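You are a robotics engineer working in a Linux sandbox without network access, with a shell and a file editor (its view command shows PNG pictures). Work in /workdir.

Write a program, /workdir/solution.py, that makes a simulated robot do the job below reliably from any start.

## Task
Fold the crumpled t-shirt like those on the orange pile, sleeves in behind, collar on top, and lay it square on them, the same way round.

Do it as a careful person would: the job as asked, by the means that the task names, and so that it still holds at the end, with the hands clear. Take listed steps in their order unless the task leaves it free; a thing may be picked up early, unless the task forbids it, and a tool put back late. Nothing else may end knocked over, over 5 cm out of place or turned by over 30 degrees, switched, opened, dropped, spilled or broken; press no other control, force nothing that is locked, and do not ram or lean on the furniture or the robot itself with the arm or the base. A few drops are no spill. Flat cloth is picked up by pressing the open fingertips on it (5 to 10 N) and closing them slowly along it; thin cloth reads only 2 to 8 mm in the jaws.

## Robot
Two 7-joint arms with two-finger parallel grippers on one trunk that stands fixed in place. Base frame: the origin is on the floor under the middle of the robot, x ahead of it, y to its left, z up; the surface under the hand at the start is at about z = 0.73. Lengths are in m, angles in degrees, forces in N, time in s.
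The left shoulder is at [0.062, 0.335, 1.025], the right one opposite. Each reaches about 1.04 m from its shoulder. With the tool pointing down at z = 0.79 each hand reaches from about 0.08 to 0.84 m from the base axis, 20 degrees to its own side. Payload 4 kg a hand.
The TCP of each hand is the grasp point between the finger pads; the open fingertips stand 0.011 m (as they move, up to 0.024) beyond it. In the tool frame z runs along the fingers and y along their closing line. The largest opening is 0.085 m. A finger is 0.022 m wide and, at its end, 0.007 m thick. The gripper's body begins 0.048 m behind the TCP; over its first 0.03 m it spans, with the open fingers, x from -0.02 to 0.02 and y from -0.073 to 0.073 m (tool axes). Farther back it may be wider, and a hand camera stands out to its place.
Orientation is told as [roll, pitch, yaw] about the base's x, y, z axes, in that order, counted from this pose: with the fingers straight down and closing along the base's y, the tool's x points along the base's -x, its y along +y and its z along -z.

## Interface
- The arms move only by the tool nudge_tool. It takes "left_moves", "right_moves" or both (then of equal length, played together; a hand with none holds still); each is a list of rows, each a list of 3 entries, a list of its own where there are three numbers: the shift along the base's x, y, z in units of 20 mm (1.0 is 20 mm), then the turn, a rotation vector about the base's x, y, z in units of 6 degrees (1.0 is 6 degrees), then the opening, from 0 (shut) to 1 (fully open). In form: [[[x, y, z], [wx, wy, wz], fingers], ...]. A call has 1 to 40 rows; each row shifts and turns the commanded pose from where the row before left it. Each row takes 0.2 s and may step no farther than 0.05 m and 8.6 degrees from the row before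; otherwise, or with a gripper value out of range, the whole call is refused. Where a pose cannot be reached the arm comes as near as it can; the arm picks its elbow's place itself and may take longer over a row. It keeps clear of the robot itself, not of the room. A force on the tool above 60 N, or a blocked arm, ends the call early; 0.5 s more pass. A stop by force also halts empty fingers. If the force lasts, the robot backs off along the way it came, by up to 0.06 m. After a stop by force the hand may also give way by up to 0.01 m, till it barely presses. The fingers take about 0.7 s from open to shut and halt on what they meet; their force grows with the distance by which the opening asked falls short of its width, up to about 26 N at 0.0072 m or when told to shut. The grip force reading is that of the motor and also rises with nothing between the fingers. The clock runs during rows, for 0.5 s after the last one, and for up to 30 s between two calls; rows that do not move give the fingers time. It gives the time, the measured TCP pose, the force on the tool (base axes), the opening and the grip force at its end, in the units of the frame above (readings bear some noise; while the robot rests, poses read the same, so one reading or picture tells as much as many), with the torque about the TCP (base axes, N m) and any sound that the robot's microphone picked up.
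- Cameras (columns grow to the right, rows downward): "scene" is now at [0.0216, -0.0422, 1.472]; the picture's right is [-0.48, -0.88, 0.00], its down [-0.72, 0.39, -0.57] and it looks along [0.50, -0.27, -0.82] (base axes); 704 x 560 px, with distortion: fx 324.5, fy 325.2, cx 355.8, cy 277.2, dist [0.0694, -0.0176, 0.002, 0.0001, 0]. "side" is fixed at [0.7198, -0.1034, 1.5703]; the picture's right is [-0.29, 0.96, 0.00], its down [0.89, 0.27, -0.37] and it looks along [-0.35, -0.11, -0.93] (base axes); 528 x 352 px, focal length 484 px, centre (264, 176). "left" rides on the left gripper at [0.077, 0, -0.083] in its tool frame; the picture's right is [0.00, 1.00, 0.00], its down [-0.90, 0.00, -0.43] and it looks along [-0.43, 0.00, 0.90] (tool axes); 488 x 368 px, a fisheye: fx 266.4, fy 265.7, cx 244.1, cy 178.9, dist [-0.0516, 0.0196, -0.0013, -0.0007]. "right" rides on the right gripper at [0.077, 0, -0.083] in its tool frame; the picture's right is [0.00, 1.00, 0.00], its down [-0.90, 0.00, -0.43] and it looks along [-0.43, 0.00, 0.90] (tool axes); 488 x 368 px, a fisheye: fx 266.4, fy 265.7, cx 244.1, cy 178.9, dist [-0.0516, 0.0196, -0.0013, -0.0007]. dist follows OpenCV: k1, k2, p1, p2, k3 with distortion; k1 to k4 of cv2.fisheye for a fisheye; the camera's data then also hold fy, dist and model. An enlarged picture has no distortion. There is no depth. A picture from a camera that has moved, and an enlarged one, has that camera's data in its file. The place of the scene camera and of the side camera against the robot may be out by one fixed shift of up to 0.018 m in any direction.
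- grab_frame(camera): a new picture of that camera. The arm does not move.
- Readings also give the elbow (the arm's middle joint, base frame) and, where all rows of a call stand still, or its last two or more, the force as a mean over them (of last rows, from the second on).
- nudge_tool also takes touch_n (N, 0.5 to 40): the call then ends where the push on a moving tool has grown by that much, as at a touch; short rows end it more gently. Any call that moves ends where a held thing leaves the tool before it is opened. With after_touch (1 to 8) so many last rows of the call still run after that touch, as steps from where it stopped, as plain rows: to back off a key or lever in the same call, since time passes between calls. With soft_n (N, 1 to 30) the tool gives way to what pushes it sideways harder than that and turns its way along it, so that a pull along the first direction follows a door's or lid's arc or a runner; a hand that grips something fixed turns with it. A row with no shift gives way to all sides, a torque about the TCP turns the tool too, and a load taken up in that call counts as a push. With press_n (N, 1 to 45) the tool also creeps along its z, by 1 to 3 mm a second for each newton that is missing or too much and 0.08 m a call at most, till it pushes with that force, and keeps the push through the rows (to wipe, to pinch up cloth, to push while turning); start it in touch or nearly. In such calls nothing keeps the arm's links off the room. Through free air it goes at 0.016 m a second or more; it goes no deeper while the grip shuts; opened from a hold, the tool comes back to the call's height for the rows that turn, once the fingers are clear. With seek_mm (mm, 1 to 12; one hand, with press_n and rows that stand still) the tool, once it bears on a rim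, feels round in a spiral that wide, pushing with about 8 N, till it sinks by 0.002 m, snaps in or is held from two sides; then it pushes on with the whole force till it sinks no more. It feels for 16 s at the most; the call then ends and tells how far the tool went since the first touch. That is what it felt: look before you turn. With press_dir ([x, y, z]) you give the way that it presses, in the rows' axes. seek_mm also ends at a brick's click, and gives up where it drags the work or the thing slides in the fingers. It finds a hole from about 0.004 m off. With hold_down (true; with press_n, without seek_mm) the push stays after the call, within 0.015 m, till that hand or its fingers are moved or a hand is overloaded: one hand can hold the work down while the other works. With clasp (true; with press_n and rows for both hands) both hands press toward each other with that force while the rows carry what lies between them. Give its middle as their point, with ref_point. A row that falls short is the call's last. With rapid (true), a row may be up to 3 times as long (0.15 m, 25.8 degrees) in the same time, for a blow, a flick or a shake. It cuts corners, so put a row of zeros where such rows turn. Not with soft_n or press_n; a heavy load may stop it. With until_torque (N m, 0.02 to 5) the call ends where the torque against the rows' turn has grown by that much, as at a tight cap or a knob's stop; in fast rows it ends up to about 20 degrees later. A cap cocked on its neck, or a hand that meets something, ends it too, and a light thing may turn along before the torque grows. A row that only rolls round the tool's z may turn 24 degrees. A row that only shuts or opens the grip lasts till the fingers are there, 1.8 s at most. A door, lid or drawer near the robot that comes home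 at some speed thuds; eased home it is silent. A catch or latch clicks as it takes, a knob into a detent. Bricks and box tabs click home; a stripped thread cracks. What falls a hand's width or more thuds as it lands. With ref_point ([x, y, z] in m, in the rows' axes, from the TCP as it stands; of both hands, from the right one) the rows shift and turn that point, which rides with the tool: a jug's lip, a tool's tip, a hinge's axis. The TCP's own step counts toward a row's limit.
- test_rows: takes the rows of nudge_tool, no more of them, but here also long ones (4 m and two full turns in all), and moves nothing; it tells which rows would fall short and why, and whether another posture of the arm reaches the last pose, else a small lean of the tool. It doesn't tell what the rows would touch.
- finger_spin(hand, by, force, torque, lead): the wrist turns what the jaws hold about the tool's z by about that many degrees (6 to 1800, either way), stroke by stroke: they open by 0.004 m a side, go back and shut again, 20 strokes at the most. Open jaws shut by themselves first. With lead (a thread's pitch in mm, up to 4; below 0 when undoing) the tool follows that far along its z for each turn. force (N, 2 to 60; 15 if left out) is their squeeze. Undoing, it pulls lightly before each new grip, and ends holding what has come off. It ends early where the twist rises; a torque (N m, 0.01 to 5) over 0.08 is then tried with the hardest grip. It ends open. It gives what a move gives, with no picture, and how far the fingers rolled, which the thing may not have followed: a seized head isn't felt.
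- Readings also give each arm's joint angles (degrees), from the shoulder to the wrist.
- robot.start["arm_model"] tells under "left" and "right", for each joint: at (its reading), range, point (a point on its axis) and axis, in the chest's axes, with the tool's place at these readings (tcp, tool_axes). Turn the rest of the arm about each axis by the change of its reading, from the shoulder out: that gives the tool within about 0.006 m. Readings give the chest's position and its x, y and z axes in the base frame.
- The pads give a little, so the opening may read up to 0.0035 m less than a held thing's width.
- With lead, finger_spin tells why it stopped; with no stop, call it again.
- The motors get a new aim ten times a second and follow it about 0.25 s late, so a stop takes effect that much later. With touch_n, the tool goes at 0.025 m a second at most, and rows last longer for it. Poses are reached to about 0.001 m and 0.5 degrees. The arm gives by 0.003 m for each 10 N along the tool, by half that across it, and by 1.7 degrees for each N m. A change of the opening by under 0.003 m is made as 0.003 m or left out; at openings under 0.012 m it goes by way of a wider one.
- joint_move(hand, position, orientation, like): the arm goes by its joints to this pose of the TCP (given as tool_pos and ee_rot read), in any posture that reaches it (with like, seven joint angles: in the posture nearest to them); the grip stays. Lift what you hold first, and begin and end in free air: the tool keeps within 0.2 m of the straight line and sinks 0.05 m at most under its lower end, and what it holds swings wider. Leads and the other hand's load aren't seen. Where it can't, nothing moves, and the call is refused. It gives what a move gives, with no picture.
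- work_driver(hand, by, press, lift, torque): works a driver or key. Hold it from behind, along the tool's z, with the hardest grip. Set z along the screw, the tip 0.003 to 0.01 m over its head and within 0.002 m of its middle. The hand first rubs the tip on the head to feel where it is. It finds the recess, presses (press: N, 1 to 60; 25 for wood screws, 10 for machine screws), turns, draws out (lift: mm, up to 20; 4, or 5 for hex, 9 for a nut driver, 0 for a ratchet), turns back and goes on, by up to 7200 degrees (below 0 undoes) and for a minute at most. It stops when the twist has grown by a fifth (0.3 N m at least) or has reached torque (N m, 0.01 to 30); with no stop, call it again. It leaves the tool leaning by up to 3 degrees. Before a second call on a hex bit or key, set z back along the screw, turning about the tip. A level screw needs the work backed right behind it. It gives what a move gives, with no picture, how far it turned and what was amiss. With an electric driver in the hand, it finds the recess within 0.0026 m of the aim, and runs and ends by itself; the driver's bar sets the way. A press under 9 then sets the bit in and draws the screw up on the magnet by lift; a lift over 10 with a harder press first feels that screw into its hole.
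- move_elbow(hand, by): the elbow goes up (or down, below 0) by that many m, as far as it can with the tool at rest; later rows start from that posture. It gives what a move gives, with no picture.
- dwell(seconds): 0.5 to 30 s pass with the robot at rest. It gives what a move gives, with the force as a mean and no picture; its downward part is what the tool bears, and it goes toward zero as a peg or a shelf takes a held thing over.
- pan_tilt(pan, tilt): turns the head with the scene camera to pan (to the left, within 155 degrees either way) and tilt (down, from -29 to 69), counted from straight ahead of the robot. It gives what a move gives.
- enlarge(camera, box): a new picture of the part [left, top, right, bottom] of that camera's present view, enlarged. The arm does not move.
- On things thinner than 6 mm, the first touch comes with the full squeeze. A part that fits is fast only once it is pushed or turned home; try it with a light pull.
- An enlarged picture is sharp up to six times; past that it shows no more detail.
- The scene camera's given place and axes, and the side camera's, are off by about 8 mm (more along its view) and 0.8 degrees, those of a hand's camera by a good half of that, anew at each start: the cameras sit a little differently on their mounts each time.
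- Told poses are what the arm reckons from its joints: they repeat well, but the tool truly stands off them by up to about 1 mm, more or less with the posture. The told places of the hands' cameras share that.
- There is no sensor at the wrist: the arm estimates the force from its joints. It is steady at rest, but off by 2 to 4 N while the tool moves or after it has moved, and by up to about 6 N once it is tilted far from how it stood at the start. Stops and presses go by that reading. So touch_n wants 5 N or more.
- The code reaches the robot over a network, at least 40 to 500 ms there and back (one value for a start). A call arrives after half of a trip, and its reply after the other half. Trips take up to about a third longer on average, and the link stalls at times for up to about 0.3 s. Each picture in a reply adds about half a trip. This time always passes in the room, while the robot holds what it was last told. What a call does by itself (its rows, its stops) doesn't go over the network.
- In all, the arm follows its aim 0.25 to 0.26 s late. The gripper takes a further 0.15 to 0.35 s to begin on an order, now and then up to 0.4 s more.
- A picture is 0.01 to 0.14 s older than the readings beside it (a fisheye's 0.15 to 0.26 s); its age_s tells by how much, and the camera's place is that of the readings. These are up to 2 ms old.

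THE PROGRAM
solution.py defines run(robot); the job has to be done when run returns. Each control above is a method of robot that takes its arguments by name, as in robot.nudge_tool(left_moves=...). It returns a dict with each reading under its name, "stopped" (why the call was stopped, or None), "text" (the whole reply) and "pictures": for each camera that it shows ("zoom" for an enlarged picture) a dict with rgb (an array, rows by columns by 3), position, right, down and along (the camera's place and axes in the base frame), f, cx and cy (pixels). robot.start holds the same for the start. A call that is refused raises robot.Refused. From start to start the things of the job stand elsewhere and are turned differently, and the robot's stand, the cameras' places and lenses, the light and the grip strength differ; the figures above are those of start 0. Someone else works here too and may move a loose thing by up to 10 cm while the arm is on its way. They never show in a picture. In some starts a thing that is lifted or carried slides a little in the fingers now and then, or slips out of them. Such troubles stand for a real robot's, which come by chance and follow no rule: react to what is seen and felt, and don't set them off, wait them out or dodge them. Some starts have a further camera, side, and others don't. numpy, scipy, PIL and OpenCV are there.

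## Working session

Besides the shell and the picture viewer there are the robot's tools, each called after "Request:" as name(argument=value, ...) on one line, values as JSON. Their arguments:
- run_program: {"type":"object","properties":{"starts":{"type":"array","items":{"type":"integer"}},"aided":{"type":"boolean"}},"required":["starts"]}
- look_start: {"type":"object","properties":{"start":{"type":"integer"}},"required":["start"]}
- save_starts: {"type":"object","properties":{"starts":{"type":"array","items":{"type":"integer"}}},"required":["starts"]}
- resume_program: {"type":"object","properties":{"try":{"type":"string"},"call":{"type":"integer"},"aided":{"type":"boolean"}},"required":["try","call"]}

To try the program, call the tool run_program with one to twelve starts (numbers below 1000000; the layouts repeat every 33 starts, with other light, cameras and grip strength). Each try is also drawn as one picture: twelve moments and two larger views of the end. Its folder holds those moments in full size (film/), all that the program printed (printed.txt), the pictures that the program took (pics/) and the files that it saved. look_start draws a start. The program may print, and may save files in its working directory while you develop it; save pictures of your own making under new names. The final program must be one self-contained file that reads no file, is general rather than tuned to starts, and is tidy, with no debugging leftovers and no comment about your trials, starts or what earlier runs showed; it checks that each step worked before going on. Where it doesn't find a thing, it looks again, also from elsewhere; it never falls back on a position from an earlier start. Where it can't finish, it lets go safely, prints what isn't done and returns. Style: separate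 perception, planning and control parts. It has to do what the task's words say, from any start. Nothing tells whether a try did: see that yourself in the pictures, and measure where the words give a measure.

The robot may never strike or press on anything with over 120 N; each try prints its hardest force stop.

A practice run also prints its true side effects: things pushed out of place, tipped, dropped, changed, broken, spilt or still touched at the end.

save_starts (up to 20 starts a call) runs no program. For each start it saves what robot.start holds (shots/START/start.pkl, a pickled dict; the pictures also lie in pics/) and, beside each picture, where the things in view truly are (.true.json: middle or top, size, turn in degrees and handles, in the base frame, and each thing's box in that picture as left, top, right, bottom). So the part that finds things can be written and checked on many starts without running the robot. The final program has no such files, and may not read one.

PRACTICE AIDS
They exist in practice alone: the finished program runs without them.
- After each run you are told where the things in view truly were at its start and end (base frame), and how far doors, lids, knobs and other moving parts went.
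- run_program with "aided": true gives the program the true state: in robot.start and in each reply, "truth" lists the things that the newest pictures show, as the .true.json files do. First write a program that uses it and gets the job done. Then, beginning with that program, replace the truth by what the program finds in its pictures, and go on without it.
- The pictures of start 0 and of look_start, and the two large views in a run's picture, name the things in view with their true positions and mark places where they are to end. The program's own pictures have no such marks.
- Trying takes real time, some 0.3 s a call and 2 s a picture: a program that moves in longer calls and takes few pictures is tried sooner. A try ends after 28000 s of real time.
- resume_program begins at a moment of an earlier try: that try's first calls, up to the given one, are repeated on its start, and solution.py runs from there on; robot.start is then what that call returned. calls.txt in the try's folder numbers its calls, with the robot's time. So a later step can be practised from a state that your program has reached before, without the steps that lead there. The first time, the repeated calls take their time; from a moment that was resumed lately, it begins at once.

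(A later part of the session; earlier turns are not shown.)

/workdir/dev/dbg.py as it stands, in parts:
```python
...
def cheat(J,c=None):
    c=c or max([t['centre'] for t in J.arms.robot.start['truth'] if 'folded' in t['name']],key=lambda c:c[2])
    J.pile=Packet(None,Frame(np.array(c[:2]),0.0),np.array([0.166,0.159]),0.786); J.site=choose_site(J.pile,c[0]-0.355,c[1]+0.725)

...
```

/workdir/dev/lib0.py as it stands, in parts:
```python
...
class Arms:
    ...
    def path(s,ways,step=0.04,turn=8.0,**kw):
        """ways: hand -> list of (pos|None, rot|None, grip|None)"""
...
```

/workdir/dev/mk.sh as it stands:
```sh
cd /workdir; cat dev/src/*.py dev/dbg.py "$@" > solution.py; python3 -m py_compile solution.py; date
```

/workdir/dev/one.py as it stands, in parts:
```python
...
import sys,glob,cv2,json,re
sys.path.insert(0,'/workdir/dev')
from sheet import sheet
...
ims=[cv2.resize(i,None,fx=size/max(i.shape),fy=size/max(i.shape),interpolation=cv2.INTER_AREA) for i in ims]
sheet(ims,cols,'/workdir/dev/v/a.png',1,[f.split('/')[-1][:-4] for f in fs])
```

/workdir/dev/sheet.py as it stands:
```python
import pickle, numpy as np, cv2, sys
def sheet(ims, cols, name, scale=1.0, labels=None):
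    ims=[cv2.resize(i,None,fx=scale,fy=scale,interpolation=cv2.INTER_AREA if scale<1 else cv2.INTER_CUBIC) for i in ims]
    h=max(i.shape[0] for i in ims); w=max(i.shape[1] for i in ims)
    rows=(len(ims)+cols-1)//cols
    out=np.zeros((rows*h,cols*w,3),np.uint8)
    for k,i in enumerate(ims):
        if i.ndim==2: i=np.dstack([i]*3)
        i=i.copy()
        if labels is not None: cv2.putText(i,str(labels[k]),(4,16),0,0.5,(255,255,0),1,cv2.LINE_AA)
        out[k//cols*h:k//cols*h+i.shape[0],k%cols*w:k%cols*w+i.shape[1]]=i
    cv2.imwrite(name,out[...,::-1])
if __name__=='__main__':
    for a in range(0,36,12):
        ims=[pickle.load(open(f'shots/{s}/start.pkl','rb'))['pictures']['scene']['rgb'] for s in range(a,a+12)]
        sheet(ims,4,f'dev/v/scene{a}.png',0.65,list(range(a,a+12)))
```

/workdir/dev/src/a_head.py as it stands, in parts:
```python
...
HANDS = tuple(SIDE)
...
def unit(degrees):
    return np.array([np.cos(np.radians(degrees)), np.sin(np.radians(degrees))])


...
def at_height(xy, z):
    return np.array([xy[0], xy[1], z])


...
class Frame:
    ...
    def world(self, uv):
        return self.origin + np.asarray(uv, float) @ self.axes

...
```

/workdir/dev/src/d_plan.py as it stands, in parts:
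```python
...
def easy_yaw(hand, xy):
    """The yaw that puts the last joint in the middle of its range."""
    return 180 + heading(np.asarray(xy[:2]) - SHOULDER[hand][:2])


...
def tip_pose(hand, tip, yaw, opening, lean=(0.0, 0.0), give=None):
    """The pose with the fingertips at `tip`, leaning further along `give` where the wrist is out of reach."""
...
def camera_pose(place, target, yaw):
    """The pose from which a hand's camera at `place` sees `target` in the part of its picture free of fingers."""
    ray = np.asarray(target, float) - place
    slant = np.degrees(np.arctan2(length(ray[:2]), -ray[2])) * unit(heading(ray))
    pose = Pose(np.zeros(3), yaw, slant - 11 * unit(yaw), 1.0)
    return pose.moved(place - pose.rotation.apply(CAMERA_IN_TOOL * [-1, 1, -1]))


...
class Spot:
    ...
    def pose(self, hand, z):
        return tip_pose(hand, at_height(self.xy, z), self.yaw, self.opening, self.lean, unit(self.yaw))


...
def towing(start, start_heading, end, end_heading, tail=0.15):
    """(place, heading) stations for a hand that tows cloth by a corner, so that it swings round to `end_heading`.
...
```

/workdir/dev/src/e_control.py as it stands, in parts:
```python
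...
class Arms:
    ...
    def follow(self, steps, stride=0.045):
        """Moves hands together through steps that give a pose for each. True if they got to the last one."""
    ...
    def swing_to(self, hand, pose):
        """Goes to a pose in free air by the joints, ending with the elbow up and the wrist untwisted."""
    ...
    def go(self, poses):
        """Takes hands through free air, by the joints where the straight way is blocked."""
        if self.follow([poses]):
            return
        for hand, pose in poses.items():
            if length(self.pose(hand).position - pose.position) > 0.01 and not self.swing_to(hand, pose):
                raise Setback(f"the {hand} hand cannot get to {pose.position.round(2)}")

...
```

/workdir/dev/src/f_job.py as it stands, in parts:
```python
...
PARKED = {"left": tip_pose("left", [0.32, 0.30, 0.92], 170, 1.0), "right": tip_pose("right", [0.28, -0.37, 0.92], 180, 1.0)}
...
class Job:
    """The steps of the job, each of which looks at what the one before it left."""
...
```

Request:
run_program(starts=[100,101,102,103,104,105])

```text
start 100: the program crashed; ended at 355 s after 137 calls; force stops 0; side effects: none; picture: runs/031_start100/film.png
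truly, at the start (base frame, m): crumpled t-shirt middle [0.643, -0.061, 0.75], its own corners (two of the hem, then the upper outer ends) [[0.716, -0.15, 0.732], [0.609, -0.091, 0.731], [0.634, 0.005, 0.731], [0.722, -0.058, 0.737]], the middle of its top edge [0.67, -0.1, 0.742], 26% lying open; folded orange t-shirt middle [0.66, -0.336, 0.78], turned -90.0 degrees; folded orange t-shirt middle [0.666, -0.331, 0.76], turned -89.0 degrees; folded orange t-shirt middle [0.658, -0.34, 0.74], turned -91.0 degrees; red peg middle [0.57, 0.387, 0.774], turned -90.0 degrees; red peg middle [0.61, 0.387, 0.774], turned -90.0 degrees
truly, at the end (base frame, m): crumpled t-shirt middle [0.481, 0.009, 0.749], its own corners (two of the hem, then the upper outer ends) [[0.37, -0.009, 0.742], [0.557, -0.03, 0.751], [0.346, 0.066, 0.736], [0.556, -0.062, 0.733]], the middle of its top edge [0.531, 0.02, 0.732], 25% lying open; red peg middle [0.57, 0.387, 0.774], turned -90.0 degrees; red peg middle [0.61, 0.387, 0.774], turned -90.0 degrees; red peg middle [0.65, 0.387, 0.774], turned -90.0 degrees; folded orange t-shirt middle [0.66, -0.336, 0.78], turned -90.0 degrees; folded orange t-shirt middle [0.666, -0.331, 0.76], turned -89.0 degrees; folded orange t-shirt middle [0.658, -0.34, 0.74], turned -91.0 degrees; red peg middle [0.69, 0.387, 0.774], turned -90.0 degrees
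ing right [ 0.28 -0.37  0.94] False
Traceback (most recent call last):
  File "solution.py", line 1057, in work
    shirt = steps[stage](shirt)
  File "solution.py", line 947, in spread
    return self.spread_diagonal(hanging_spot(shirt, layout, self.next_end))
           ~~~~~~~~~~~~~~~~~~~~^^^^^^^^^^^^^^^^^^^^^^^^^^^^^^^^^^^^^^^^^^^^
  File "solution.py", line 1124, in g
    print(f"{name} o{n} t={self.arms.reading['time_s']:.0f} {extra}",flush=True); return f(self,*a,**k)
                                                                                         ~^^^^^^^^^^^^^
  File "solution.py", line 909, in spread_diagonal
    hook, yaw = self.hang_up(spot)
                ~~~~~~~~~~~~^^^^^^
  File "solution.py", line 877, in hang_up
    self.arms.carry([{"right": tip_pose("right", at_height(spot.xy, TABLE_Z + 0.12), spot.yaw, 0.0)},
    ~~~~~~~~~~~~~~~^^^^^^^^^^^^^^^^^^^^^^^^^^^^^^^^^^^^^^^^^^^^^^^^^^^^^^^^^^^^^^^^^^^^^^^^^^^^^^^^^^
  File "solution.py", line 736, in carry
    raise Setback(f"a carry was cut short ({self.reading['stopped'] or 'out of reach'})")
<run_path>.Setback: a carry was cut short (stopped in row 11 (right hand): the arm was blocked (upper arm on something outside); the commanded pose is now the measured one)

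During handling of the above exception, another exception occurred:

Traceback (most recent call last):
  File "solution.py", line 1136, in run
    J=Job(robot); J.work(); finish(J)
                  ~~~~~~^^
  File "solution.py", line 1061, in work
    shirt = self.look_at_shirt(self.find_shirt(), 0.2)
                               ~~~~~~~~~~~~~~~^^
  File "solution.py", line 849, in find_shirt
    self.arms.go(PARKED)
    ~~~~~~~~~~~~^^^^^^^^
  File "solution.py", line 695, in go
    raise Setback(f"the {hand} hand cannot get to {pose.position.round(2)}")
<run_path>.Setback: the right hand cannot get to [ 0.28 -0.37  0.94]

start 101: the program ran to its end; ended at 274 s after 110 calls; force stops 0; side effects: none; picture: runs/031_start101/film.png
truly, at the start (base frame, m): crumpled t-shirt middle [0.513, -0.11, 0.75], its own corners (two of the hem, then the upper outer ends) [[0.577, -0.205, 0.732], [0.477, -0.136, 0.731], [0.511, -0.043, 0.731], [0.593, -0.115, 0.737]], the middle of its top edge [0.536, -0.151, 0.742], 26% lying open; folded orange t-shirt middle [0.56, -0.386, 0.78], turned -90.0 degrees; folded orange t-shirt middle [0.566, -0.381, 0.76], turned -89.0 degrees; folded orange t-shirt middle [0.558, -0.39, 0.74], turned -91.0 degrees; red peg middle [0.47, 0.337, 0.774], turned -90.0 degrees; red peg middle [0.51, 0.337, 0.774], turned -90.0 degrees; red peg middle [0.55, 0.337, 0.774], turned -90.0 degrees
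truly, at the end (base frame, m): crumpled t-shirt middle [0.536, -0.391, 0.802], its own corners (two of the hem, then the upper outer ends) [[0.611, -0.284, 0.772], [0.611, -0.463, 0.796], [0.554, -0.395, 0.795], [0.55, -0.422, 0.8]], the middle of its top edge [0.627, -0.402, 0.792], 31% lying open; red peg middle [0.47, 0.337, 0.774], turned -90.0 degrees; red peg middle [0.51, 0.337, 0.774], turned -90.0 degrees; red peg middle [0.55, 0.337, 0.774], turned -90.0 degrees; red peg middle [0.59, 0.337, 0.774], turned -90.0 degrees; folded orange t-shirt middle [0.557, -0.389, 0.78], turned -92.0 degrees; folded orange t-shirt middle [0.565, -0.382, 0.76], turned -89.0 degrees; folded orange t-shirt middle [0.558, -0.39, 0.74], turned -91.0 degrees; red peg middle [0.63, 0.337, 0.774], turned -90.0 degrees; red peg middle [0.67, 0.337, 0.774], turned -90.0 degrees
spread_diagonal o4 t=37 
   span 0.359 gaps 0.0024 0.0028
spread_by_shoulders o8 t=86 
fold_side o9 t=117 
   swing left [0.32 0.3  0.94] True
fold_side o10 t=156 
fold_hem o11 t=184 ang 2 size [0.346 0.151] b 0.003
turn_over o12 t=211 ang 0 size [0.177 0.157] b 0.004
stack o13 t=242 ang 180 size [0.183 0.166] b 0.011
   pile at [ 0.561 -0.386] ang -1.6 size [0.164 0.156] bulge 0.003
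   end at [ 0.546 -0.389] ang 1.7 size [0.185 0.17 ] bulge 0.017

start 102: the program crashed; ended at 650 s after 270 calls; force stops 0; side effects: none; picture: runs/031_start102/film.png
truly, at the start (base frame, m): crumpled t-shirt middle [0.572, -0.098, 0.75], its own corners (two of the hem, then the upper outer ends) [[0.646, -0.185, 0.732], [0.538, -0.128, 0.731], [0.56, -0.032, 0.731], [0.651, -0.093, 0.737]], the middle of its top edge [0.599, -0.136, 0.742], 27% lying open; folded orange t-shirt middle [0.61, -0.386, 0.78], turned -90.0 degrees; folded orange t-shirt middle [0.615, -0.382, 0.76], turned -89.0 degrees; folded orange t-shirt middle [0.608, -0.39, 0.74], turned -91.0 degrees; red peg middle [0.52, 0.337, 0.774], turned -90.0 degrees; red peg middle [0.56, 0.337, 0.774], turned -90.0 degrees; red peg middle [0.6, 0.337, 0.774], turned -90.0 degrees
truly, at the end (base frame, m): crumpled t-shirt middle [0.452, 0.013, 0.736], its own corners (two of the hem, then the upper outer ends) [[0.402, -0.196, 0.732], [0.507, -0.026, 0.731], [0.386, 0.189, 0.741], [0.617, -0.075, 0.734]], the middle of its top edge [0.528, 0.12, 0.732], 64% lying open; red peg middle [0.52, 0.337, 0.774], turned -90.0 degrees; red peg middle [0.56, 0.337, 0.774], turned -90.0 degrees; red peg middle [0.6, 0.337, 0.774], turned -90.0 degrees; red peg middle [0.64, 0.337, 0.774], turned -90.0 degrees; red peg middle [0.68, 0.337, 0.774], turned -90.0 degrees; red peg middle [0.72, 0.337, 0.774], turned -90.0 degrees
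spread_diagonal o4 t=37 
   span 0.362 gaps 0.0029 0.0036
spread_by_shoulders o8 t=92 
fold_side o9 t=117 
fold_side o10 t=139 
fold_hem o11 t=165 ang 2 size [0.351 0.156] b 0.005
turn_over o12 t=193 ang 4 size [0.182 0.168] b 0.004
stack o13 t=218 ang 183 size [0.18 0.17] b 0.006
Trying again, as a carry was cut short (stopped in row 33 (right hand): the arm was blocked (upper arm on something outside); the commanded pose is now the measured one).
spread_diagonal o16 t=256 
Trying again, as no shirt hangs from the right hand.
   swing right [ 0.28 -0.37  0.94] True
spread_diagonal o19 t=308 
   span 0.282 gaps 0.0047 0.0032
spread_diagonal o23 t=370 
   span 0.380 gaps 0.004 0.0025
spread_diagonal o27 t=430 
   span 0.357 gaps 0.0032 0.0032
spread_diagonal o31 t=480 
   span 0.355 gaps 0.0036 0.004
spread_diagonal o35 t=528 
   span 0.344 gaps 0.0036 0.0044
spread_diagonal o39 t=588 
   span 0.367 gaps 0.0061 0.0025
Traceback (most recent call last):
  File "solution.py", line 1136, in run
    J=Job(robot); J.work(); finish(J)
                  ~~~~~~^^
  File "solution.py", line 1064, in work
    raise Setback("the shirt would not fold neatly")
<run_path>.Setback: the shirt would not fold neatly

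start 103: the program crashed; ended at 736 s after 320 calls; force stops 0; side effects: none; picture: runs/031_start103/film.png
truly, at the start (base frame, m): crumpled t-shirt middle [0.569, -0.178, 0.75], its own corners (two of the hem, then the upper outer ends) [[0.615, -0.283, 0.732], [0.528, -0.197, 0.731], [0.579, -0.112, 0.731], [0.646, -0.197, 0.737]], the middle of its top edge [0.584, -0.222, 0.742], 26% lying open; folded orange t-shirt middle [0.61, -0.436, 0.78], turned -90.0 degrees; folded orange t-shirt middle [0.615, -0.432, 0.76], turned -89.0 degrees; folded orange t-shirt middle [0.608, -0.44, 0.74], turned -91.0 degrees; red peg middle [0.56, 0.287, 0.774], turned -90.0 degrees; red peg middle [0.52, 0.287, 0.774], turned -90.0 degrees; red peg middle [0.6, 0.287, 0.774], turned -90.0 degrees; red peg middle [0.64, 0.287, 0.774], turned -90.0 degrees; red peg middle [0.68, 0.287, 0.774], turned -90.0 degrees; red peg middle [0.72, 0.287, 0.774], turned -90.0 degrees
truly, at the end (base frame, m): crumpled t-shirt middle [0.446, -0.032, 0.737], its own corners (two of the hem, then the upper outer ends) [[0.404, -0.229, 0.734], [0.495, -0.051, 0.732], [0.355, 0.171, 0.743], [0.593, -0.134, 0.732]], the middle of its top edge [0.525, 0.064, 0.732], 66% lying open; red peg middle [0.52, 0.287, 0.774], turned -90.0 degrees; red peg middle [0.56, 0.287, 0.774], turned -90.0 degrees; red peg middle [0.6, 0.287, 0.774], turned -90.0 degrees; red peg middle [0.64, 0.287, 0.774], turned -90.0 degrees; red peg middle [0.68, 0.287, 0.774], turned -90.0 degrees; red peg middle [0.72, 0.287, 0.774], turned -90.0 degrees
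spread_diagonal o4 t=38 
   span 0.370 gaps 0.0026 0.0033
spread_diagonal o8 t=96 
   span 0.377 gaps 0.0023 0.0026
spread_diagonal o12 t=150 
   span 0.373 gaps 0.0023 0.0023
spread_diagonal o16 t=201 
   span 0.369 gaps 0.0033 0.0023
spread_diagonal o20 t=255 
   span 0.368 gaps 0.0023 0.0026
spread_by_shoulders o24 t=308 
fold_side o25 t=338 
spread_diagonal o26 t=364 
   span 0.363 gaps 0.0017 0.0026
spread_diagonal o30 t=410 
   span 0.354 gaps 0.0026 0.0033
spread_diagonal o34 t=457 
Trying again, as the left hand holds no cloth.
   swing right [ 0.28 -0.37  0.94] True
spread_diagonal o39 t=517 
   span 0.330 gaps 0.0017 0.004
spread_diagonal o43 t=561 
   span 0.351 gaps 0.005 0.0026
spread_diagonal o47 t=626 
   span 0.371 gaps 0.0036 0.0023
spread_diagonal o51 t=680 
   span 0.373 gaps 0.004 0.0023
Traceback (most recent call last):
  File "solution.py", line 1136, in run
    J=Job(robot); J.work(); finish(J)
                  ~~~~~~^^
  File "solution.py", line 1064, in work
    raise Setback("the shirt would not fold neatly")
<run_path>.Setback: the shirt would not fold neatly

start 104: the program crashed; ended at 652 s after 267 calls; force stops 0; side effects: none; picture: runs/031_start104/film.png
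truly, at the start (base frame, m): crumpled t-shirt middle [0.561, -0.1, 0.75], its own corners (two of the hem, then the upper outer ends) [[0.619, -0.199, 0.732], [0.523, -0.125, 0.731], [0.563, -0.034, 0.731], [0.64, -0.11, 0.737]], the middle of its top edge [0.582, -0.143, 0.742], 26% lying open; folded orange t-shirt middle [0.61, -0.386, 0.78], turned -90.0 degrees; folded orange t-shirt middle [0.615, -0.382, 0.76], turned -89.0 degrees; folded orange t-shirt middle [0.608, -0.39, 0.74], turned -91.0 degrees; red peg middle [0.52, 0.337, 0.774], turned -90.0 degrees; red peg middle [0.56, 0.337, 0.774], turned -90.0 degrees
truly, at the end (base frame, m): crumpled t-shirt middle [0.458, -0.006, 0.737], its own corners (two of the hem, then the upper outer ends) [[0.378, -0.173, 0.732], [0.502, -0.029, 0.732], [0.381, 0.204, 0.743], [0.613, -0.115, 0.731]], the middle of its top edge [0.551, 0.091, 0.732], 68% lying open; red peg middle [0.52, 0.337, 0.774], turned -90.0 degrees; red peg middle [0.56, 0.337, 0.774], turned -90.0 degrees; red peg middle [0.6, 0.337, 0.774], turned -90.0 degrees; red peg middle [0.64, 0.337, 0.774], turned -90.0 degrees; red peg middle [0.68, 0.337, 0.774], turned -90.0 degrees; red peg middle [0.72, 0.337, 0.774], turned -90.0 degrees
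spread_diagonal o4 t=39 
Trying again, as the left hand holds no cloth.
spread_diagonal o9 t=100 
   span 0.344 gaps 0.0023 0.004
spread_by_shoulders o13 t=148 
spread_diagonal o14 t=180 
   span 0.353 gaps 0.0023 0.0033
spread_by_shoulders o18 t=234 
spread_diagonal o19 t=265 
   span 0.340 gaps 0.0023 0.0033
spread_by_shoulders o23 t=322 
spread_diagonal o24 t=349 
   span 0.353 gaps 0.0023 0.0026
spread_by_shoulders o28 t=404 
spread_diagonal o29 t=433 
   span 0.353 gaps 0.0023 0.0033
spread_by_shoulders o33 t=486 
spread_diagonal o34 t=516 
   span 0.348 gaps 0.0036 0.0026
spread_by_shoulders o38 t=570 
spread_diagonal o39 t=595 
   span 0.354 gaps 0.004 0.0033
Traceback (most recent call last):
  File "solution.py", line 1136, in run
    J=Job(robot); J.work(); finish(J)
                  ~~~~~~^^
  File "solution.py", line 1064, in work
    raise Setback("the shirt would not fold neatly")
<run_path>.Setback: the shirt would not fold neatly

start 105: the program ran to its end; ended at 255 s after 110 calls; force stops 0; side effects: none; picture: runs/031_start105/film.png
truly, at the start (base frame, m): crumpled t-shirt middle [0.654, -0.254, 0.75], its own corners (two of the hem, then the upper outer ends) [[0.74, -0.329, 0.732], [0.625, -0.289, 0.731], [0.634, -0.191, 0.731], [0.731, -0.238, 0.737]], the middle of its top edge [0.687, -0.287, 0.742], 26% lying open; folded orange t-shirt middle [0.66, -0.536, 0.78], turned -90.0 degrees; folded orange t-shirt middle [0.665, -0.532, 0.76], turned -89.0 degrees; red peg middle [0.57, 0.187, 0.774], turned -90.0 degrees; folded orange t-shirt middle [0.658, -0.54, 0.74], turned -91.0 degrees; red peg middle [0.61, 0.187, 0.774], turned -90.0 degrees; red peg middle [0.65, 0.187, 0.774], turned -90.0 degrees
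truly, at the end (base frame, m): crumpled t-shirt middle [0.648, -0.548, 0.801], its own corners (two of the hem, then the upper outer ends) [[0.741, -0.516, 0.801], [0.727, -0.611, 0.802], [0.676, -0.523, 0.8], [0.659, -0.538, 0.801]], the middle of its top edge [0.731, -0.545, 0.799], 29% lying open; red peg middle [0.57, 0.187, 0.774], turned -90.0 degrees; red peg middle [0.61, 0.187, 0.774], turned -90.0 degrees; red peg middle [0.65, 0.187, 0.774], turned -90.0 degrees; red peg middle [0.69, 0.187, 0.774], turned -90.0 degrees; folded orange t-shirt middle [0.654, -0.541, 0.78], turned -94.0 degrees
spread_diagonal o4 t=36 
   span 0.353 gaps 0.0023 0.0032
spread_by_shoulders o8 t=84 
fold_side o9 t=112 
fold_side o10 t=136 
fold_hem o11 t=163 ang 0 size [0.352 0.161] b 0.004
turn_over o12 t=193 ang 0 size [0.192 0.171] b 0.002
stack o13 t=218 ang -173 size [0.181 0.178] b 0.004
   pile at [ 0.662 -0.536] ang -0.2 size [0.168 0.16 ] bulge 0.003
   end at [ 0.654 -0.547] ang -0.7 size [0.179 0.171] bulge 0.005
```

```bash
cd /workdir; cat runs/031_start100/printed.txt | head -30; cat > dev/seq.py <<'E'
# seq.py run size cols start:first-last ... : the 'sq' looks of some starts (from o_04 on)
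import sys,glob,cv2
sys.path.insert(0,'/workdir/dev')
from sheet import sheet
size,cols=int(sys.argv[2]),int(sys.argv[3]); fs=[]
for it in sys.argv[4:]:
    s,_,r=it.partition(':'); a,_,b=(r or '5-999').partition('-'); b=b or a
    fs+=[(s,f) for f in sorted(glob.glob(f'/workdir/runs/{sys.argv[1]}_start{s}/o_*sq.png'),key=lambda f:int(f.split('/o_')[1][:-6])) if int(a)<=int(f.split('/o_')[1][:-6])<=int(b)]
ims=[cv2.resize(cv2.imread(f)[...,::-1],(size,size),interpolation=cv2.INTER_AREA) for _,f in fs]
for im,(s,f) in zip(ims,fs): cv2.putText(im,s+':'+f.split('/o_')[1][:-6],(40,size-8),0,0.6,(255,255,255),2)
sheet(ims,cols,'/workdir/dev/v/a.png',1)
E
python3 dev/seq.py 031 280 7 100 101 105 102
```

```text
   swing right [ 0.28 -0.37  0.94] False
spread_diagonal o4 t=44 
Trying again, as the left hand holds no cloth.
spread_diagonal o9 t=112 
   span 0.338 gaps 0.0023 0.0033
spread_by_shoulders o13 t=167 
spread_diagonal o14 t=200 
   span 0.352 gaps 0.0023 0.0033
spread_diagonal o18 t=254 
   span 0.359 gaps 0.004 0.0043
spread_diagonal o22 t=320 
Trying again, as a carry was cut short (stopped in row 11 (right hand): the arm was blocked (upper arm on something outside); the commanded pose is now the measured one).
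   swing right [ 0.28 -0.37  0.94] False
Traceback (most recent call last):
  File "solution.py", line 1057, in work
    shirt = steps[stage](shirt)
  File "solution.py", line 947, in spread
    return self.spread_diagonal(hanging_spot(shirt, layout, self.next_end))
           ~~~~~~~~~~~~~~~~~~~~^^^^^^^^^^^^^^^^^^^^^^^^^^^^^^^^^^^^^^^^^^^^
  File "solution.py", line 1124, in g
    print(f"{name} o{n} t={self.arms.reading['time_s']:.0f} {extra}",flush=True); return f(self,*a,**k)
                                                                                         ~^^^^^^^^^^^^^
  File "solution.py", line 909, in spread_diagonal
    hook, yaw = self.hang_up(spot)
                ~~~~~~~~~~~~^^^^^^
  File "solution.py", line 877, in hang_up
    self.arms.carry([{"right": tip_pose("right", at_height(spot.xy, TABLE_Z + 0.12), spot.yaw, 0.0)},
    ~~~~~~~~~~~~~~~^^^^^^^^^^^^^^^^^^^^^^^^^^^^^^^^^^^^^^^^^^^^^^^^^^^^^^^^^^^^^^^^^^^^^^^^^^^^^^^^^^
```

View /workdir/dev/v/a.png

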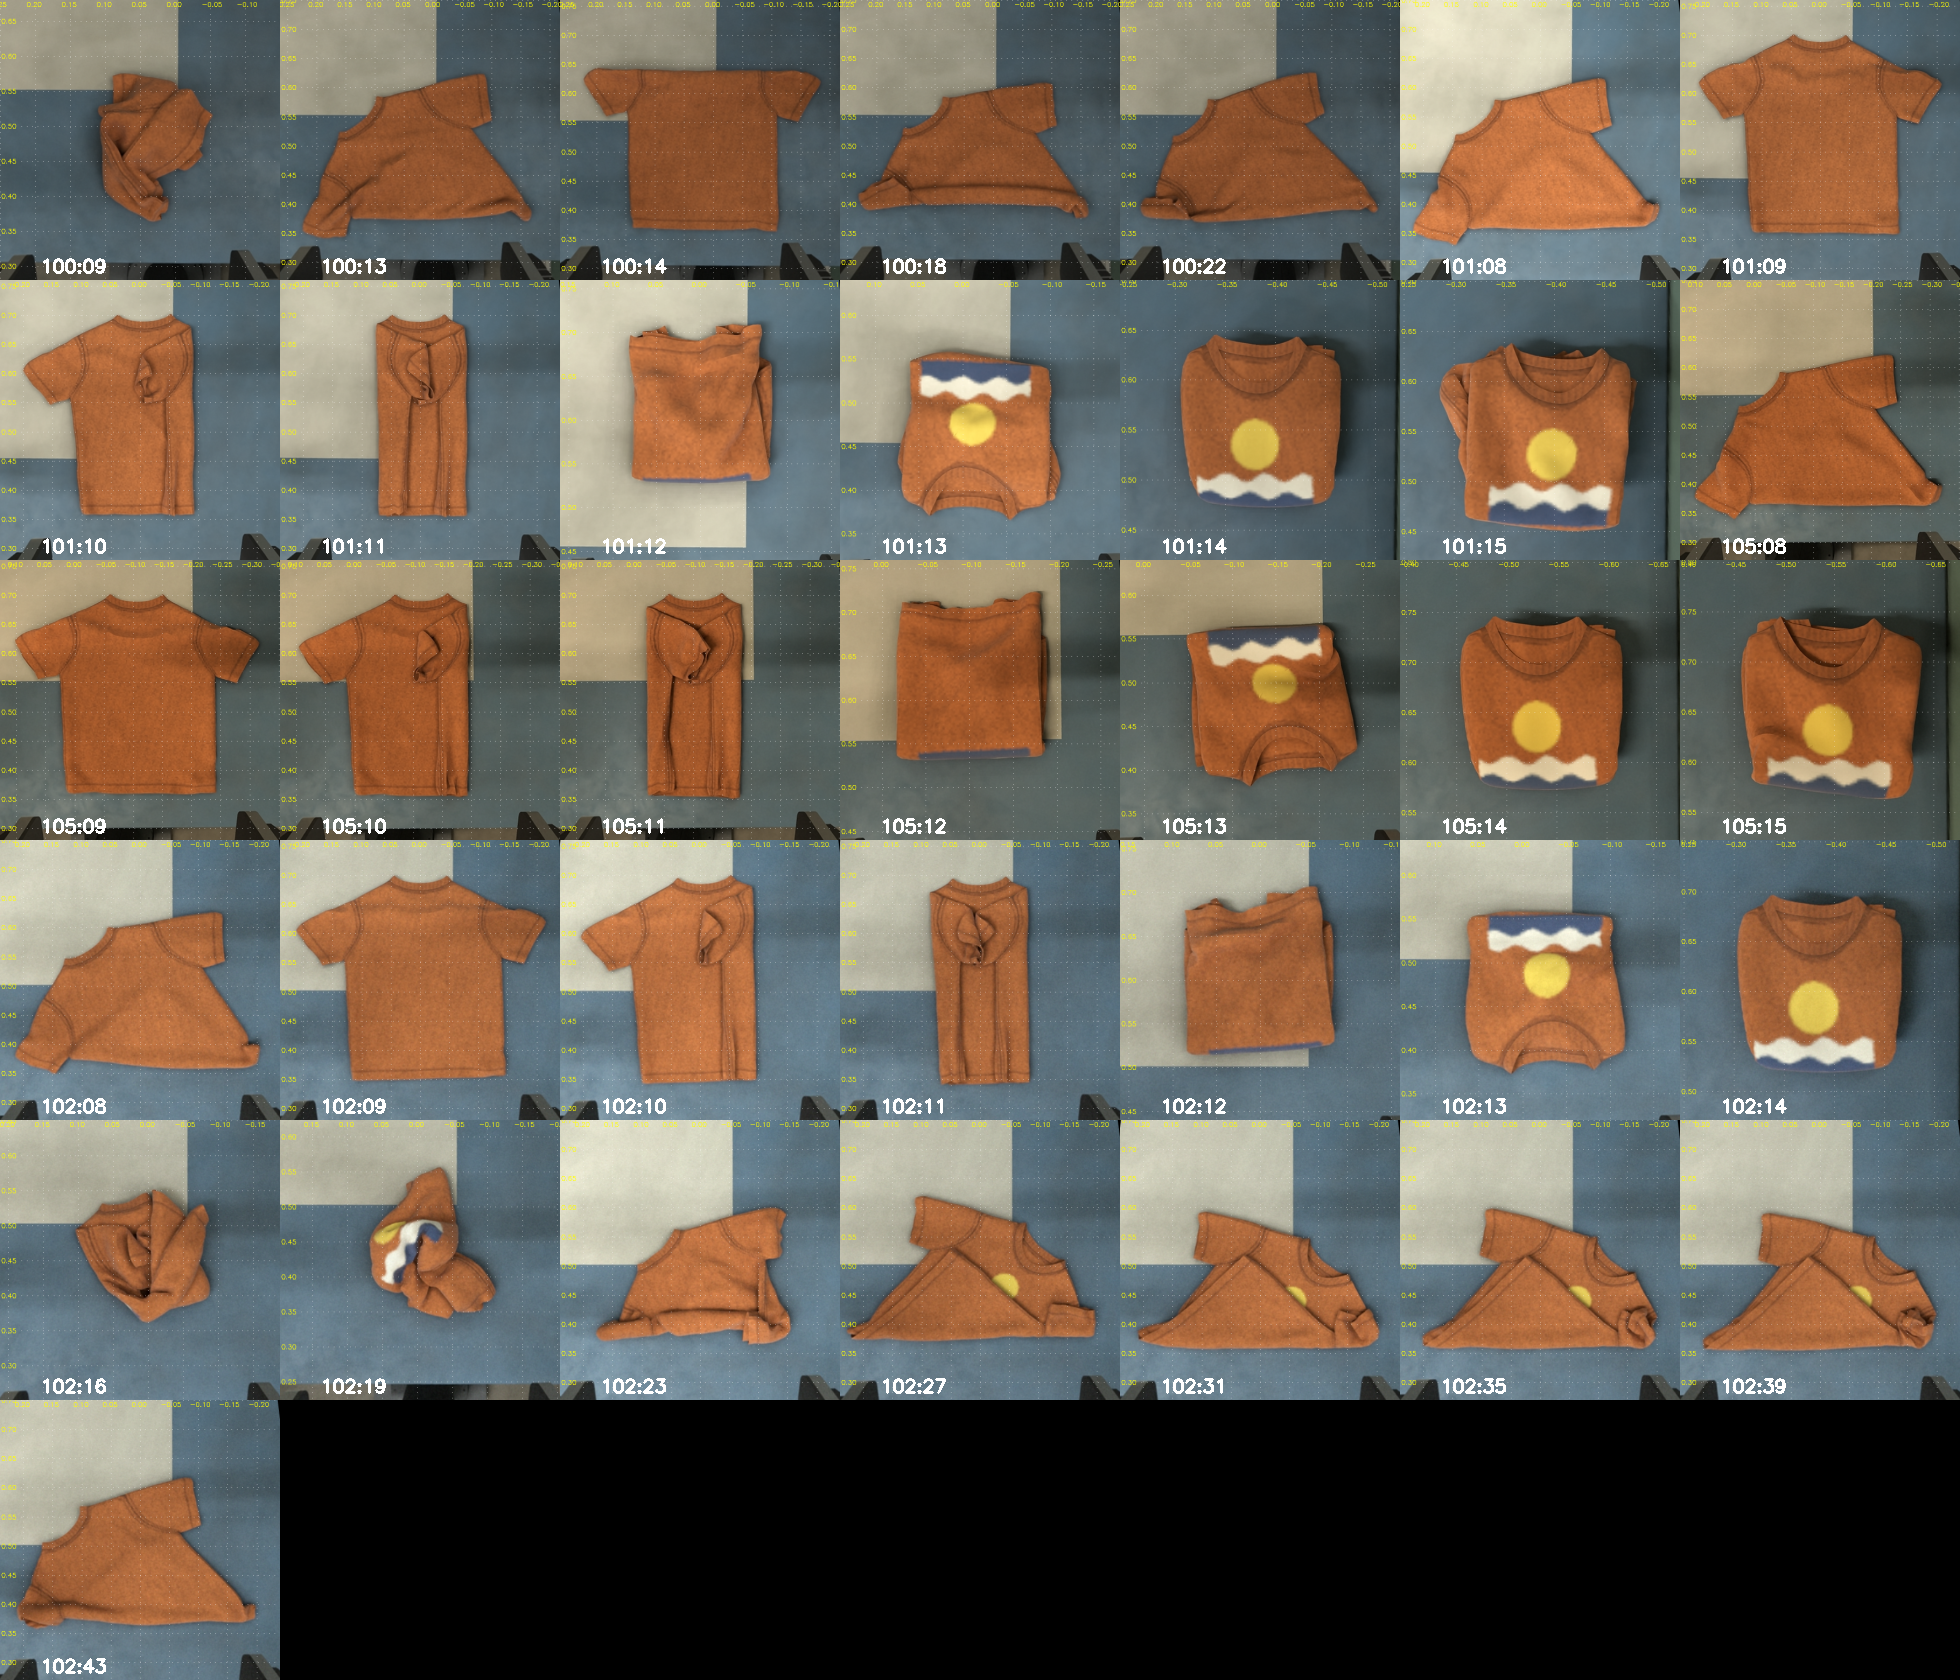

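```bash
cd /workdir && python3 dev/seq.py 031 280 7 103 104
```

```text
(no output)
```

View /workdir/dev/v/a.png

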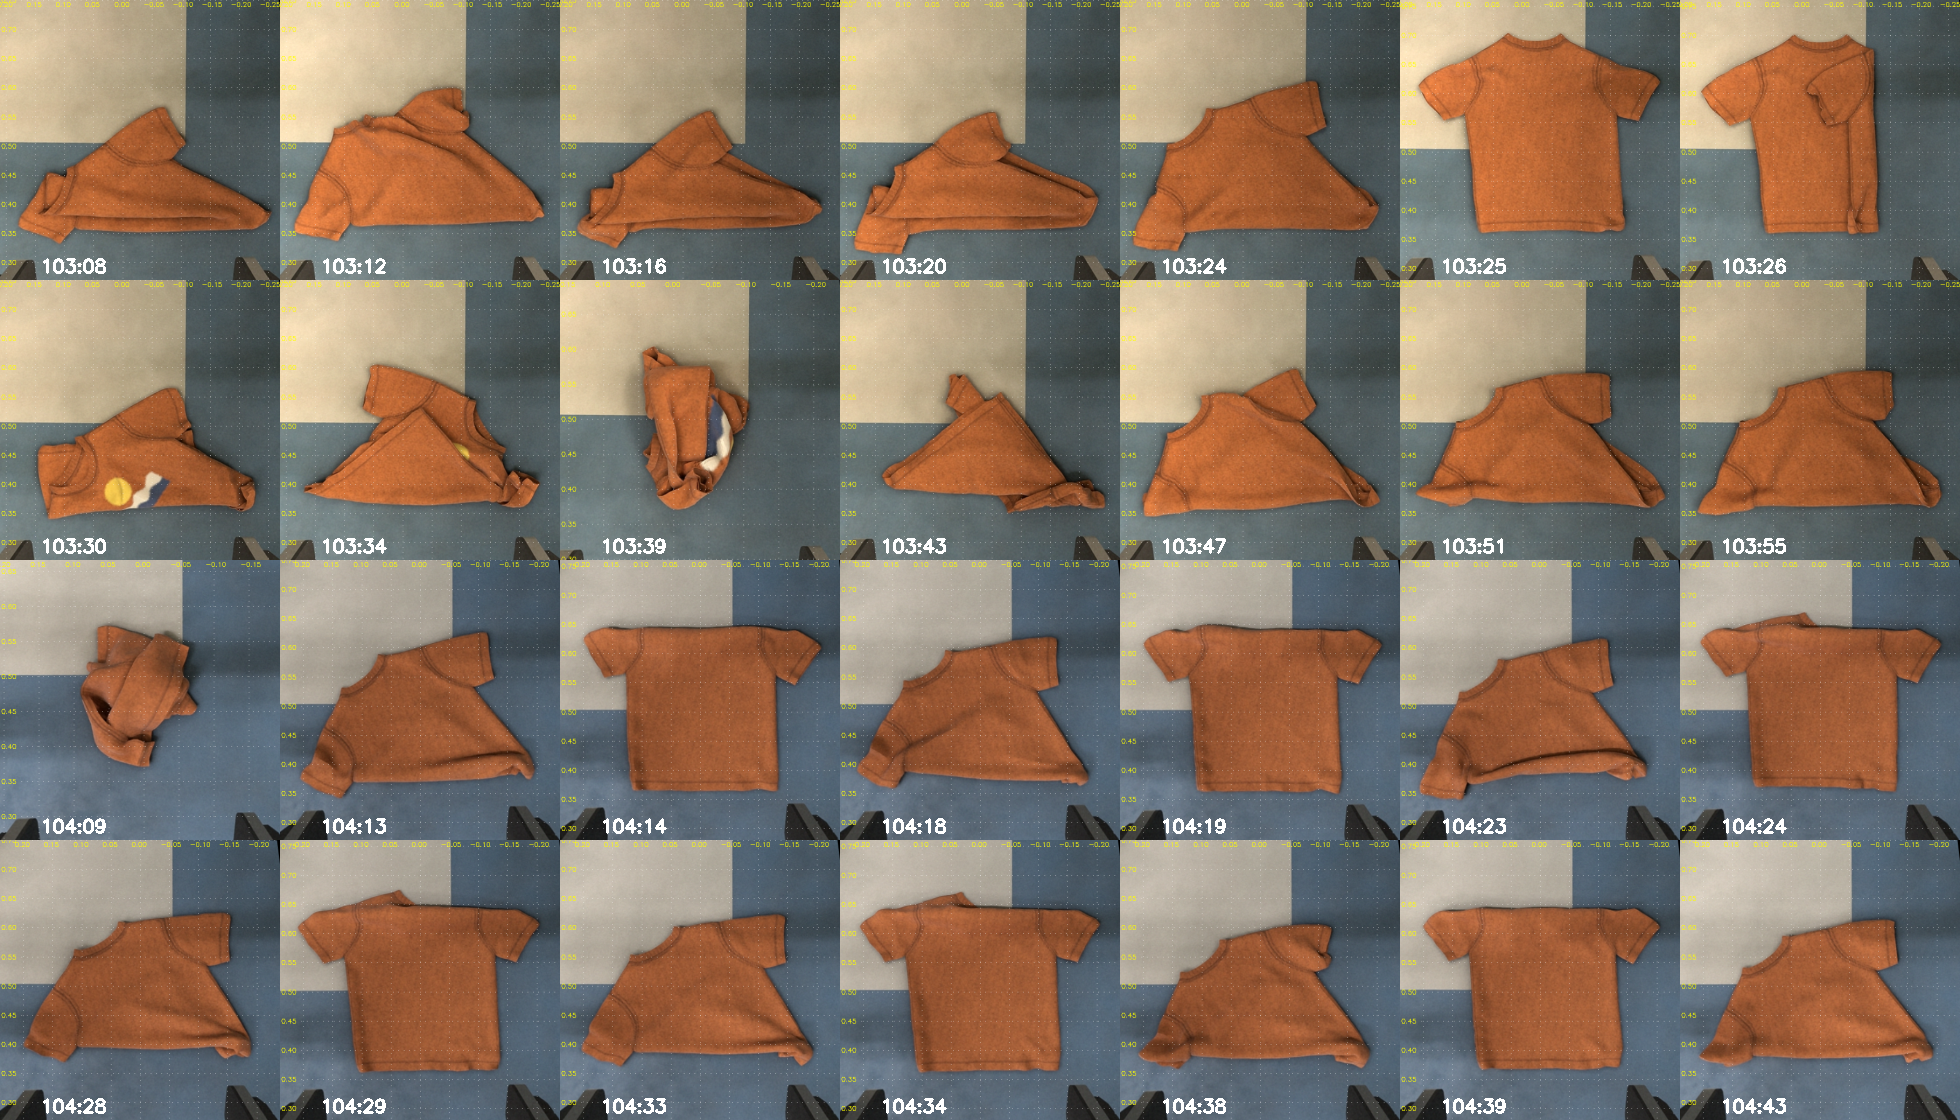

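```bash
cd /workdir
cat >> dev/dbg.py <<'E'
def q(A,hand='right'):
    r=A.reading; return f"{np.round(r[hand+'_tool_pos'],2).tolist()} yaw {A.pose(hand).yaw:.0f} q {np.round(r[hand+'_joint angles']).astype(int).tolist()} el {np.round(r[hand+'_elbow'],2).tolist()}"
E
cat > dev/e6.py <<'E'
def run(robot):
    J=Job(robot); A=J.arms; cheat(J,[0.61,-0.386,0.78]); S=J.site
    print('start',q(A))
    for h in HANDS: A.swing_to(h,PARKED[h])
    print('park',q(A))
    def look():
        c=S.world((0.17,0)); A.go({'right':camera_pose(at_height(c-0.035*unit(easy_yaw('right',c)-180),1.157),at_height(c,0.733),180.)}); print('look',q(A))
    for rep in range(2):
        look()
        st=towing(np.array([0.55,0.05]),45,np.array([0.535,-0.45]),-133)
        A.go({'right':tip_pose('right',at_height(st[0][0],0.88),315,0)}); print('t0',q(A))
        for k in range(1,30,6):
            A.follow([{'right':tip_pose('right',at_height(xy,0.88),w+270,0)} for xy,w in st[k:k+6]],0.03); print('t',k,q(A))
        look()
        hook=at_height(S.world((0.1,-0.14)),1.28); m=easy_yaw('right',hook)
        A.go({'right':tip_pose('right',[0.4,-0.2,0.88],150,0)}); print('low',q(A))
        for y in (45,-45,(135,-135)[rep]):
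            A.go({'right':tip_pose('right',hook,m+y,0)}); print('hook',y,q(A))
        A.go({'right':tip_pose('right',[0.4,-0.2,0.88],200,0)}); print('low',q(A))
    A.reading=robot.move_elbow(hand='right',by=0.1); print('up',q(A),A.reading['time_s'],A.reading['text'][:200])
E
sh dev/mk.sh dev/e6.py
```

```text
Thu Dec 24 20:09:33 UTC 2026
```

Request:
run_program(starts=[8], aided=true)

```text
start 8: the program ran to its end; ended at 95 s after 29 calls; force stops 0; side effects: none; picture: runs/032_start8/film.png
truly, at the start (base frame, m): crumpled t-shirt middle [0.571, -0.248, 0.75], its own corners (two of the hem, then the upper outer ends) [[0.612, -0.355, 0.732], [0.529, -0.265, 0.731], [0.583, -0.182, 0.731], [0.647, -0.27, 0.737]], the middle of its top edge [0.584, -0.293, 0.742], 26% lying open; folded orange t-shirt middle [0.56, -0.536, 0.78], turned -90.0 degrees; folded orange t-shirt middle [0.565, -0.532, 0.76], turned -89.0 degrees; folded orange t-shirt middle [0.558, -0.54, 0.74], turned -91.0 degrees; red peg middle [0.55, 0.187, 0.774], turned -90.0 degrees; red peg middle [0.51, 0.187, 0.774], turned -90.0 degrees; red peg middle [0.59, 0.187, 0.774], turned -90.0 degrees; red peg middle [0.47, 0.187, 0.774], turned -90.0 degrees; red peg middle [0.63, 0.187, 0.774], turned -90.0 degrees; red peg middle [0.67, 0.187, 0.774], turned -90.0 degrees
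truly, at the end (base frame, m): crumpled t-shirt middle [0.571, -0.248, 0.75], its own corners (two of the hem, then the upper outer ends) [[0.612, -0.355, 0.732], [0.529, -0.265, 0.731], [0.583, -0.182, 0.731], [0.647, -0.27, 0.737]], the middle of its top edge [0.584, -0.293, 0.742], 26% lying open; red peg middle [0.47, 0.187, 0.774], turned -90.0 degrees; red peg middle [0.51, 0.187, 0.774], turned -90.0 degrees; red peg middle [0.55, 0.187, 0.774], turned -90.0 degrees; red peg middle [0.59, 0.187, 0.774], turned -90.0 degrees; red peg middle [0.63, 0.187, 0.774], turned -90.0 degrees; folded orange t-shirt middle [0.56, -0.536, 0.78], turned -90.0 degrees; folded orange t-shirt middle [0.565, -0.532, 0.76], turned -89.0 degrees; red peg middle [0.67, 0.187, 0.774], turned -90.0 degrees; folded orange t-shirt middle [0.558, -0.54, 0.74], turned -91.0 degrees
 1.42]
t0 [0.55, 0.05, 0.9] yaw 316 q [16, 62, -64, 55, 52, 87, 72] el [0.42, -0.24, 1.23]
t 1 [0.69, -0.01, 0.9] yaw 270 q [15, 67, -56, 33, 51, 87, 48] el [0.43, -0.24, 1.19]
t 7 [0.74, -0.14, 0.9] yaw 228 q [3, 65, -52, 37, 48, 84, 17] el [0.44, -0.32, 1.21]
t 13 [0.73, -0.28, 0.9] yaw 197 q [-8, 65, -50, 36, 43, 90, -2] el [0.43, -0.39, 1.21]
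t 19 [0.65, -0.39, 0.9] yaw 165 q [-26, 54, -48, 63, 37, 77, -31] el [0.36, -0.49, 1.28]
t 25 [0.54, -0.45, 0.9] yaw 137 q [-41, 40, -46, 89, 31, 64, -54] el [0.26, -0.51, 1.35]
look [0.44, -0.02, 1.06] yaw 180 q [7, 26, -59, 86, 36, 73, -70] el [0.24, -0.32, 1.4]
low [0.4, -0.2, 0.9] yaw 150 q [-18, 27, -52, 113, 27, 52, -78] el [0.24, -0.4, 1.4]
hook 45 [0.44, -0.14, 1.3] yaw 251 q [-15, 24, -88, 48, 38, 112, 23] el [0.22, -0.38, 1.41]
hook -45 [0.44, -0.14, 1.3] yaw 162 q [-11, 18, -67, 48, 25, 108, -59] el [0.18, -0.36, 1.43]
hook 135 [0.44, -0.14, 1.3] yaw 342 q [-15, 24, -87, 48, 38, 111, 113] el [0.22, -0.39, 1.41]
low [0.4, -0.2, 0.9] yaw 200 q [-13, 25, -45, 113, 22, 51, -23] el [0.22, -0.38, 1.41]
look [0.44, -0.02, 1.06] yaw 180 q [16, 21, -41, 86, 26, 68, -61] el [0.2, -0.3, 1.42]
t0 [0.55, 0.05, 0.9] yaw 315 q [17, 61, -60, 56, 49, 85, 72] el [0.41, -0.23, 1.24]
t 1 [0.69, -0.01, 0.9] yaw 271 q [16, 66, -53, 34, 48, 86, 49] el [0.43, -0.24, 1.2]
t 7 [0.74, -0.15, 0.9] yaw 228 q [3, 64, -48, 36, 44, 84, 18] el [0.44, -0.31, 1.21]
t 13 [0.73, -0.28, 0.9] yaw 197 q [-7, 64, -46, 36, 40, 89, -1] el [0.43, -0.38, 1.21]
t 19 [0.65, -0.39, 0.9] yaw 166 q [-25, 52, -44, 64, 35, 76, -29] el [0.36, -0.48, 1.29]
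t 25 [0.54, -0.45, 0.9] yaw 137 q [-39, 39, -41, 88, 28, 63, -52] el [0.26, -0.5, 1.35]
look [0.44, -0.02, 1.06] yaw 180 q [8, 25, -56, 86, 34, 72, -68] el [0.23, -0.31, 1.41]
low [0.4, -0.2, 0.9] yaw 150 q [-15, 26, -48, 113, 24, 51, -76] el [0.23, -0.38, 1.41]
hook 45 [0.44, -0.14, 1.3] yaw 252 q [-14, 22, -81, 48, 34, 111, 25] el [0.21, -0.38, 1.42]
hook -45 [0.44, -0.14, 1.3] yaw 162 q [-9, 17, -61, 48, 22, 108, -58] el [0.18, -0.36, 1.43]
hook -135 [0.44, -0.14, 1.3] yaw 72 q [-2, 14, -44, 48, 13, 106, -142] el [0.15, -0.34, 1.44]
low [0.4, -0.2, 0.9] yaw 200 q [-22, 31, -60, 113, 33, 55, -35] el [0.25, -0.42, 1.39]
up [0.4, -0.2, 0.9] yaw 200 q [9, 19, -14, 114, 6, 48, -7] el [0.19, -0.31, 1.42] 95.2 time_s: 95.2
left_tool_pos: [0.3199, 0.3001, 0.9438]
left_ee_rot: [0.0, 0.1, 170.1]
left_wrist_force: [-0.9, -0.7, 0.7]
left_torque: [0.04, -0.09, 0.11]
left_finger_gap: 0.0851
left_finger_force: 0.0
```

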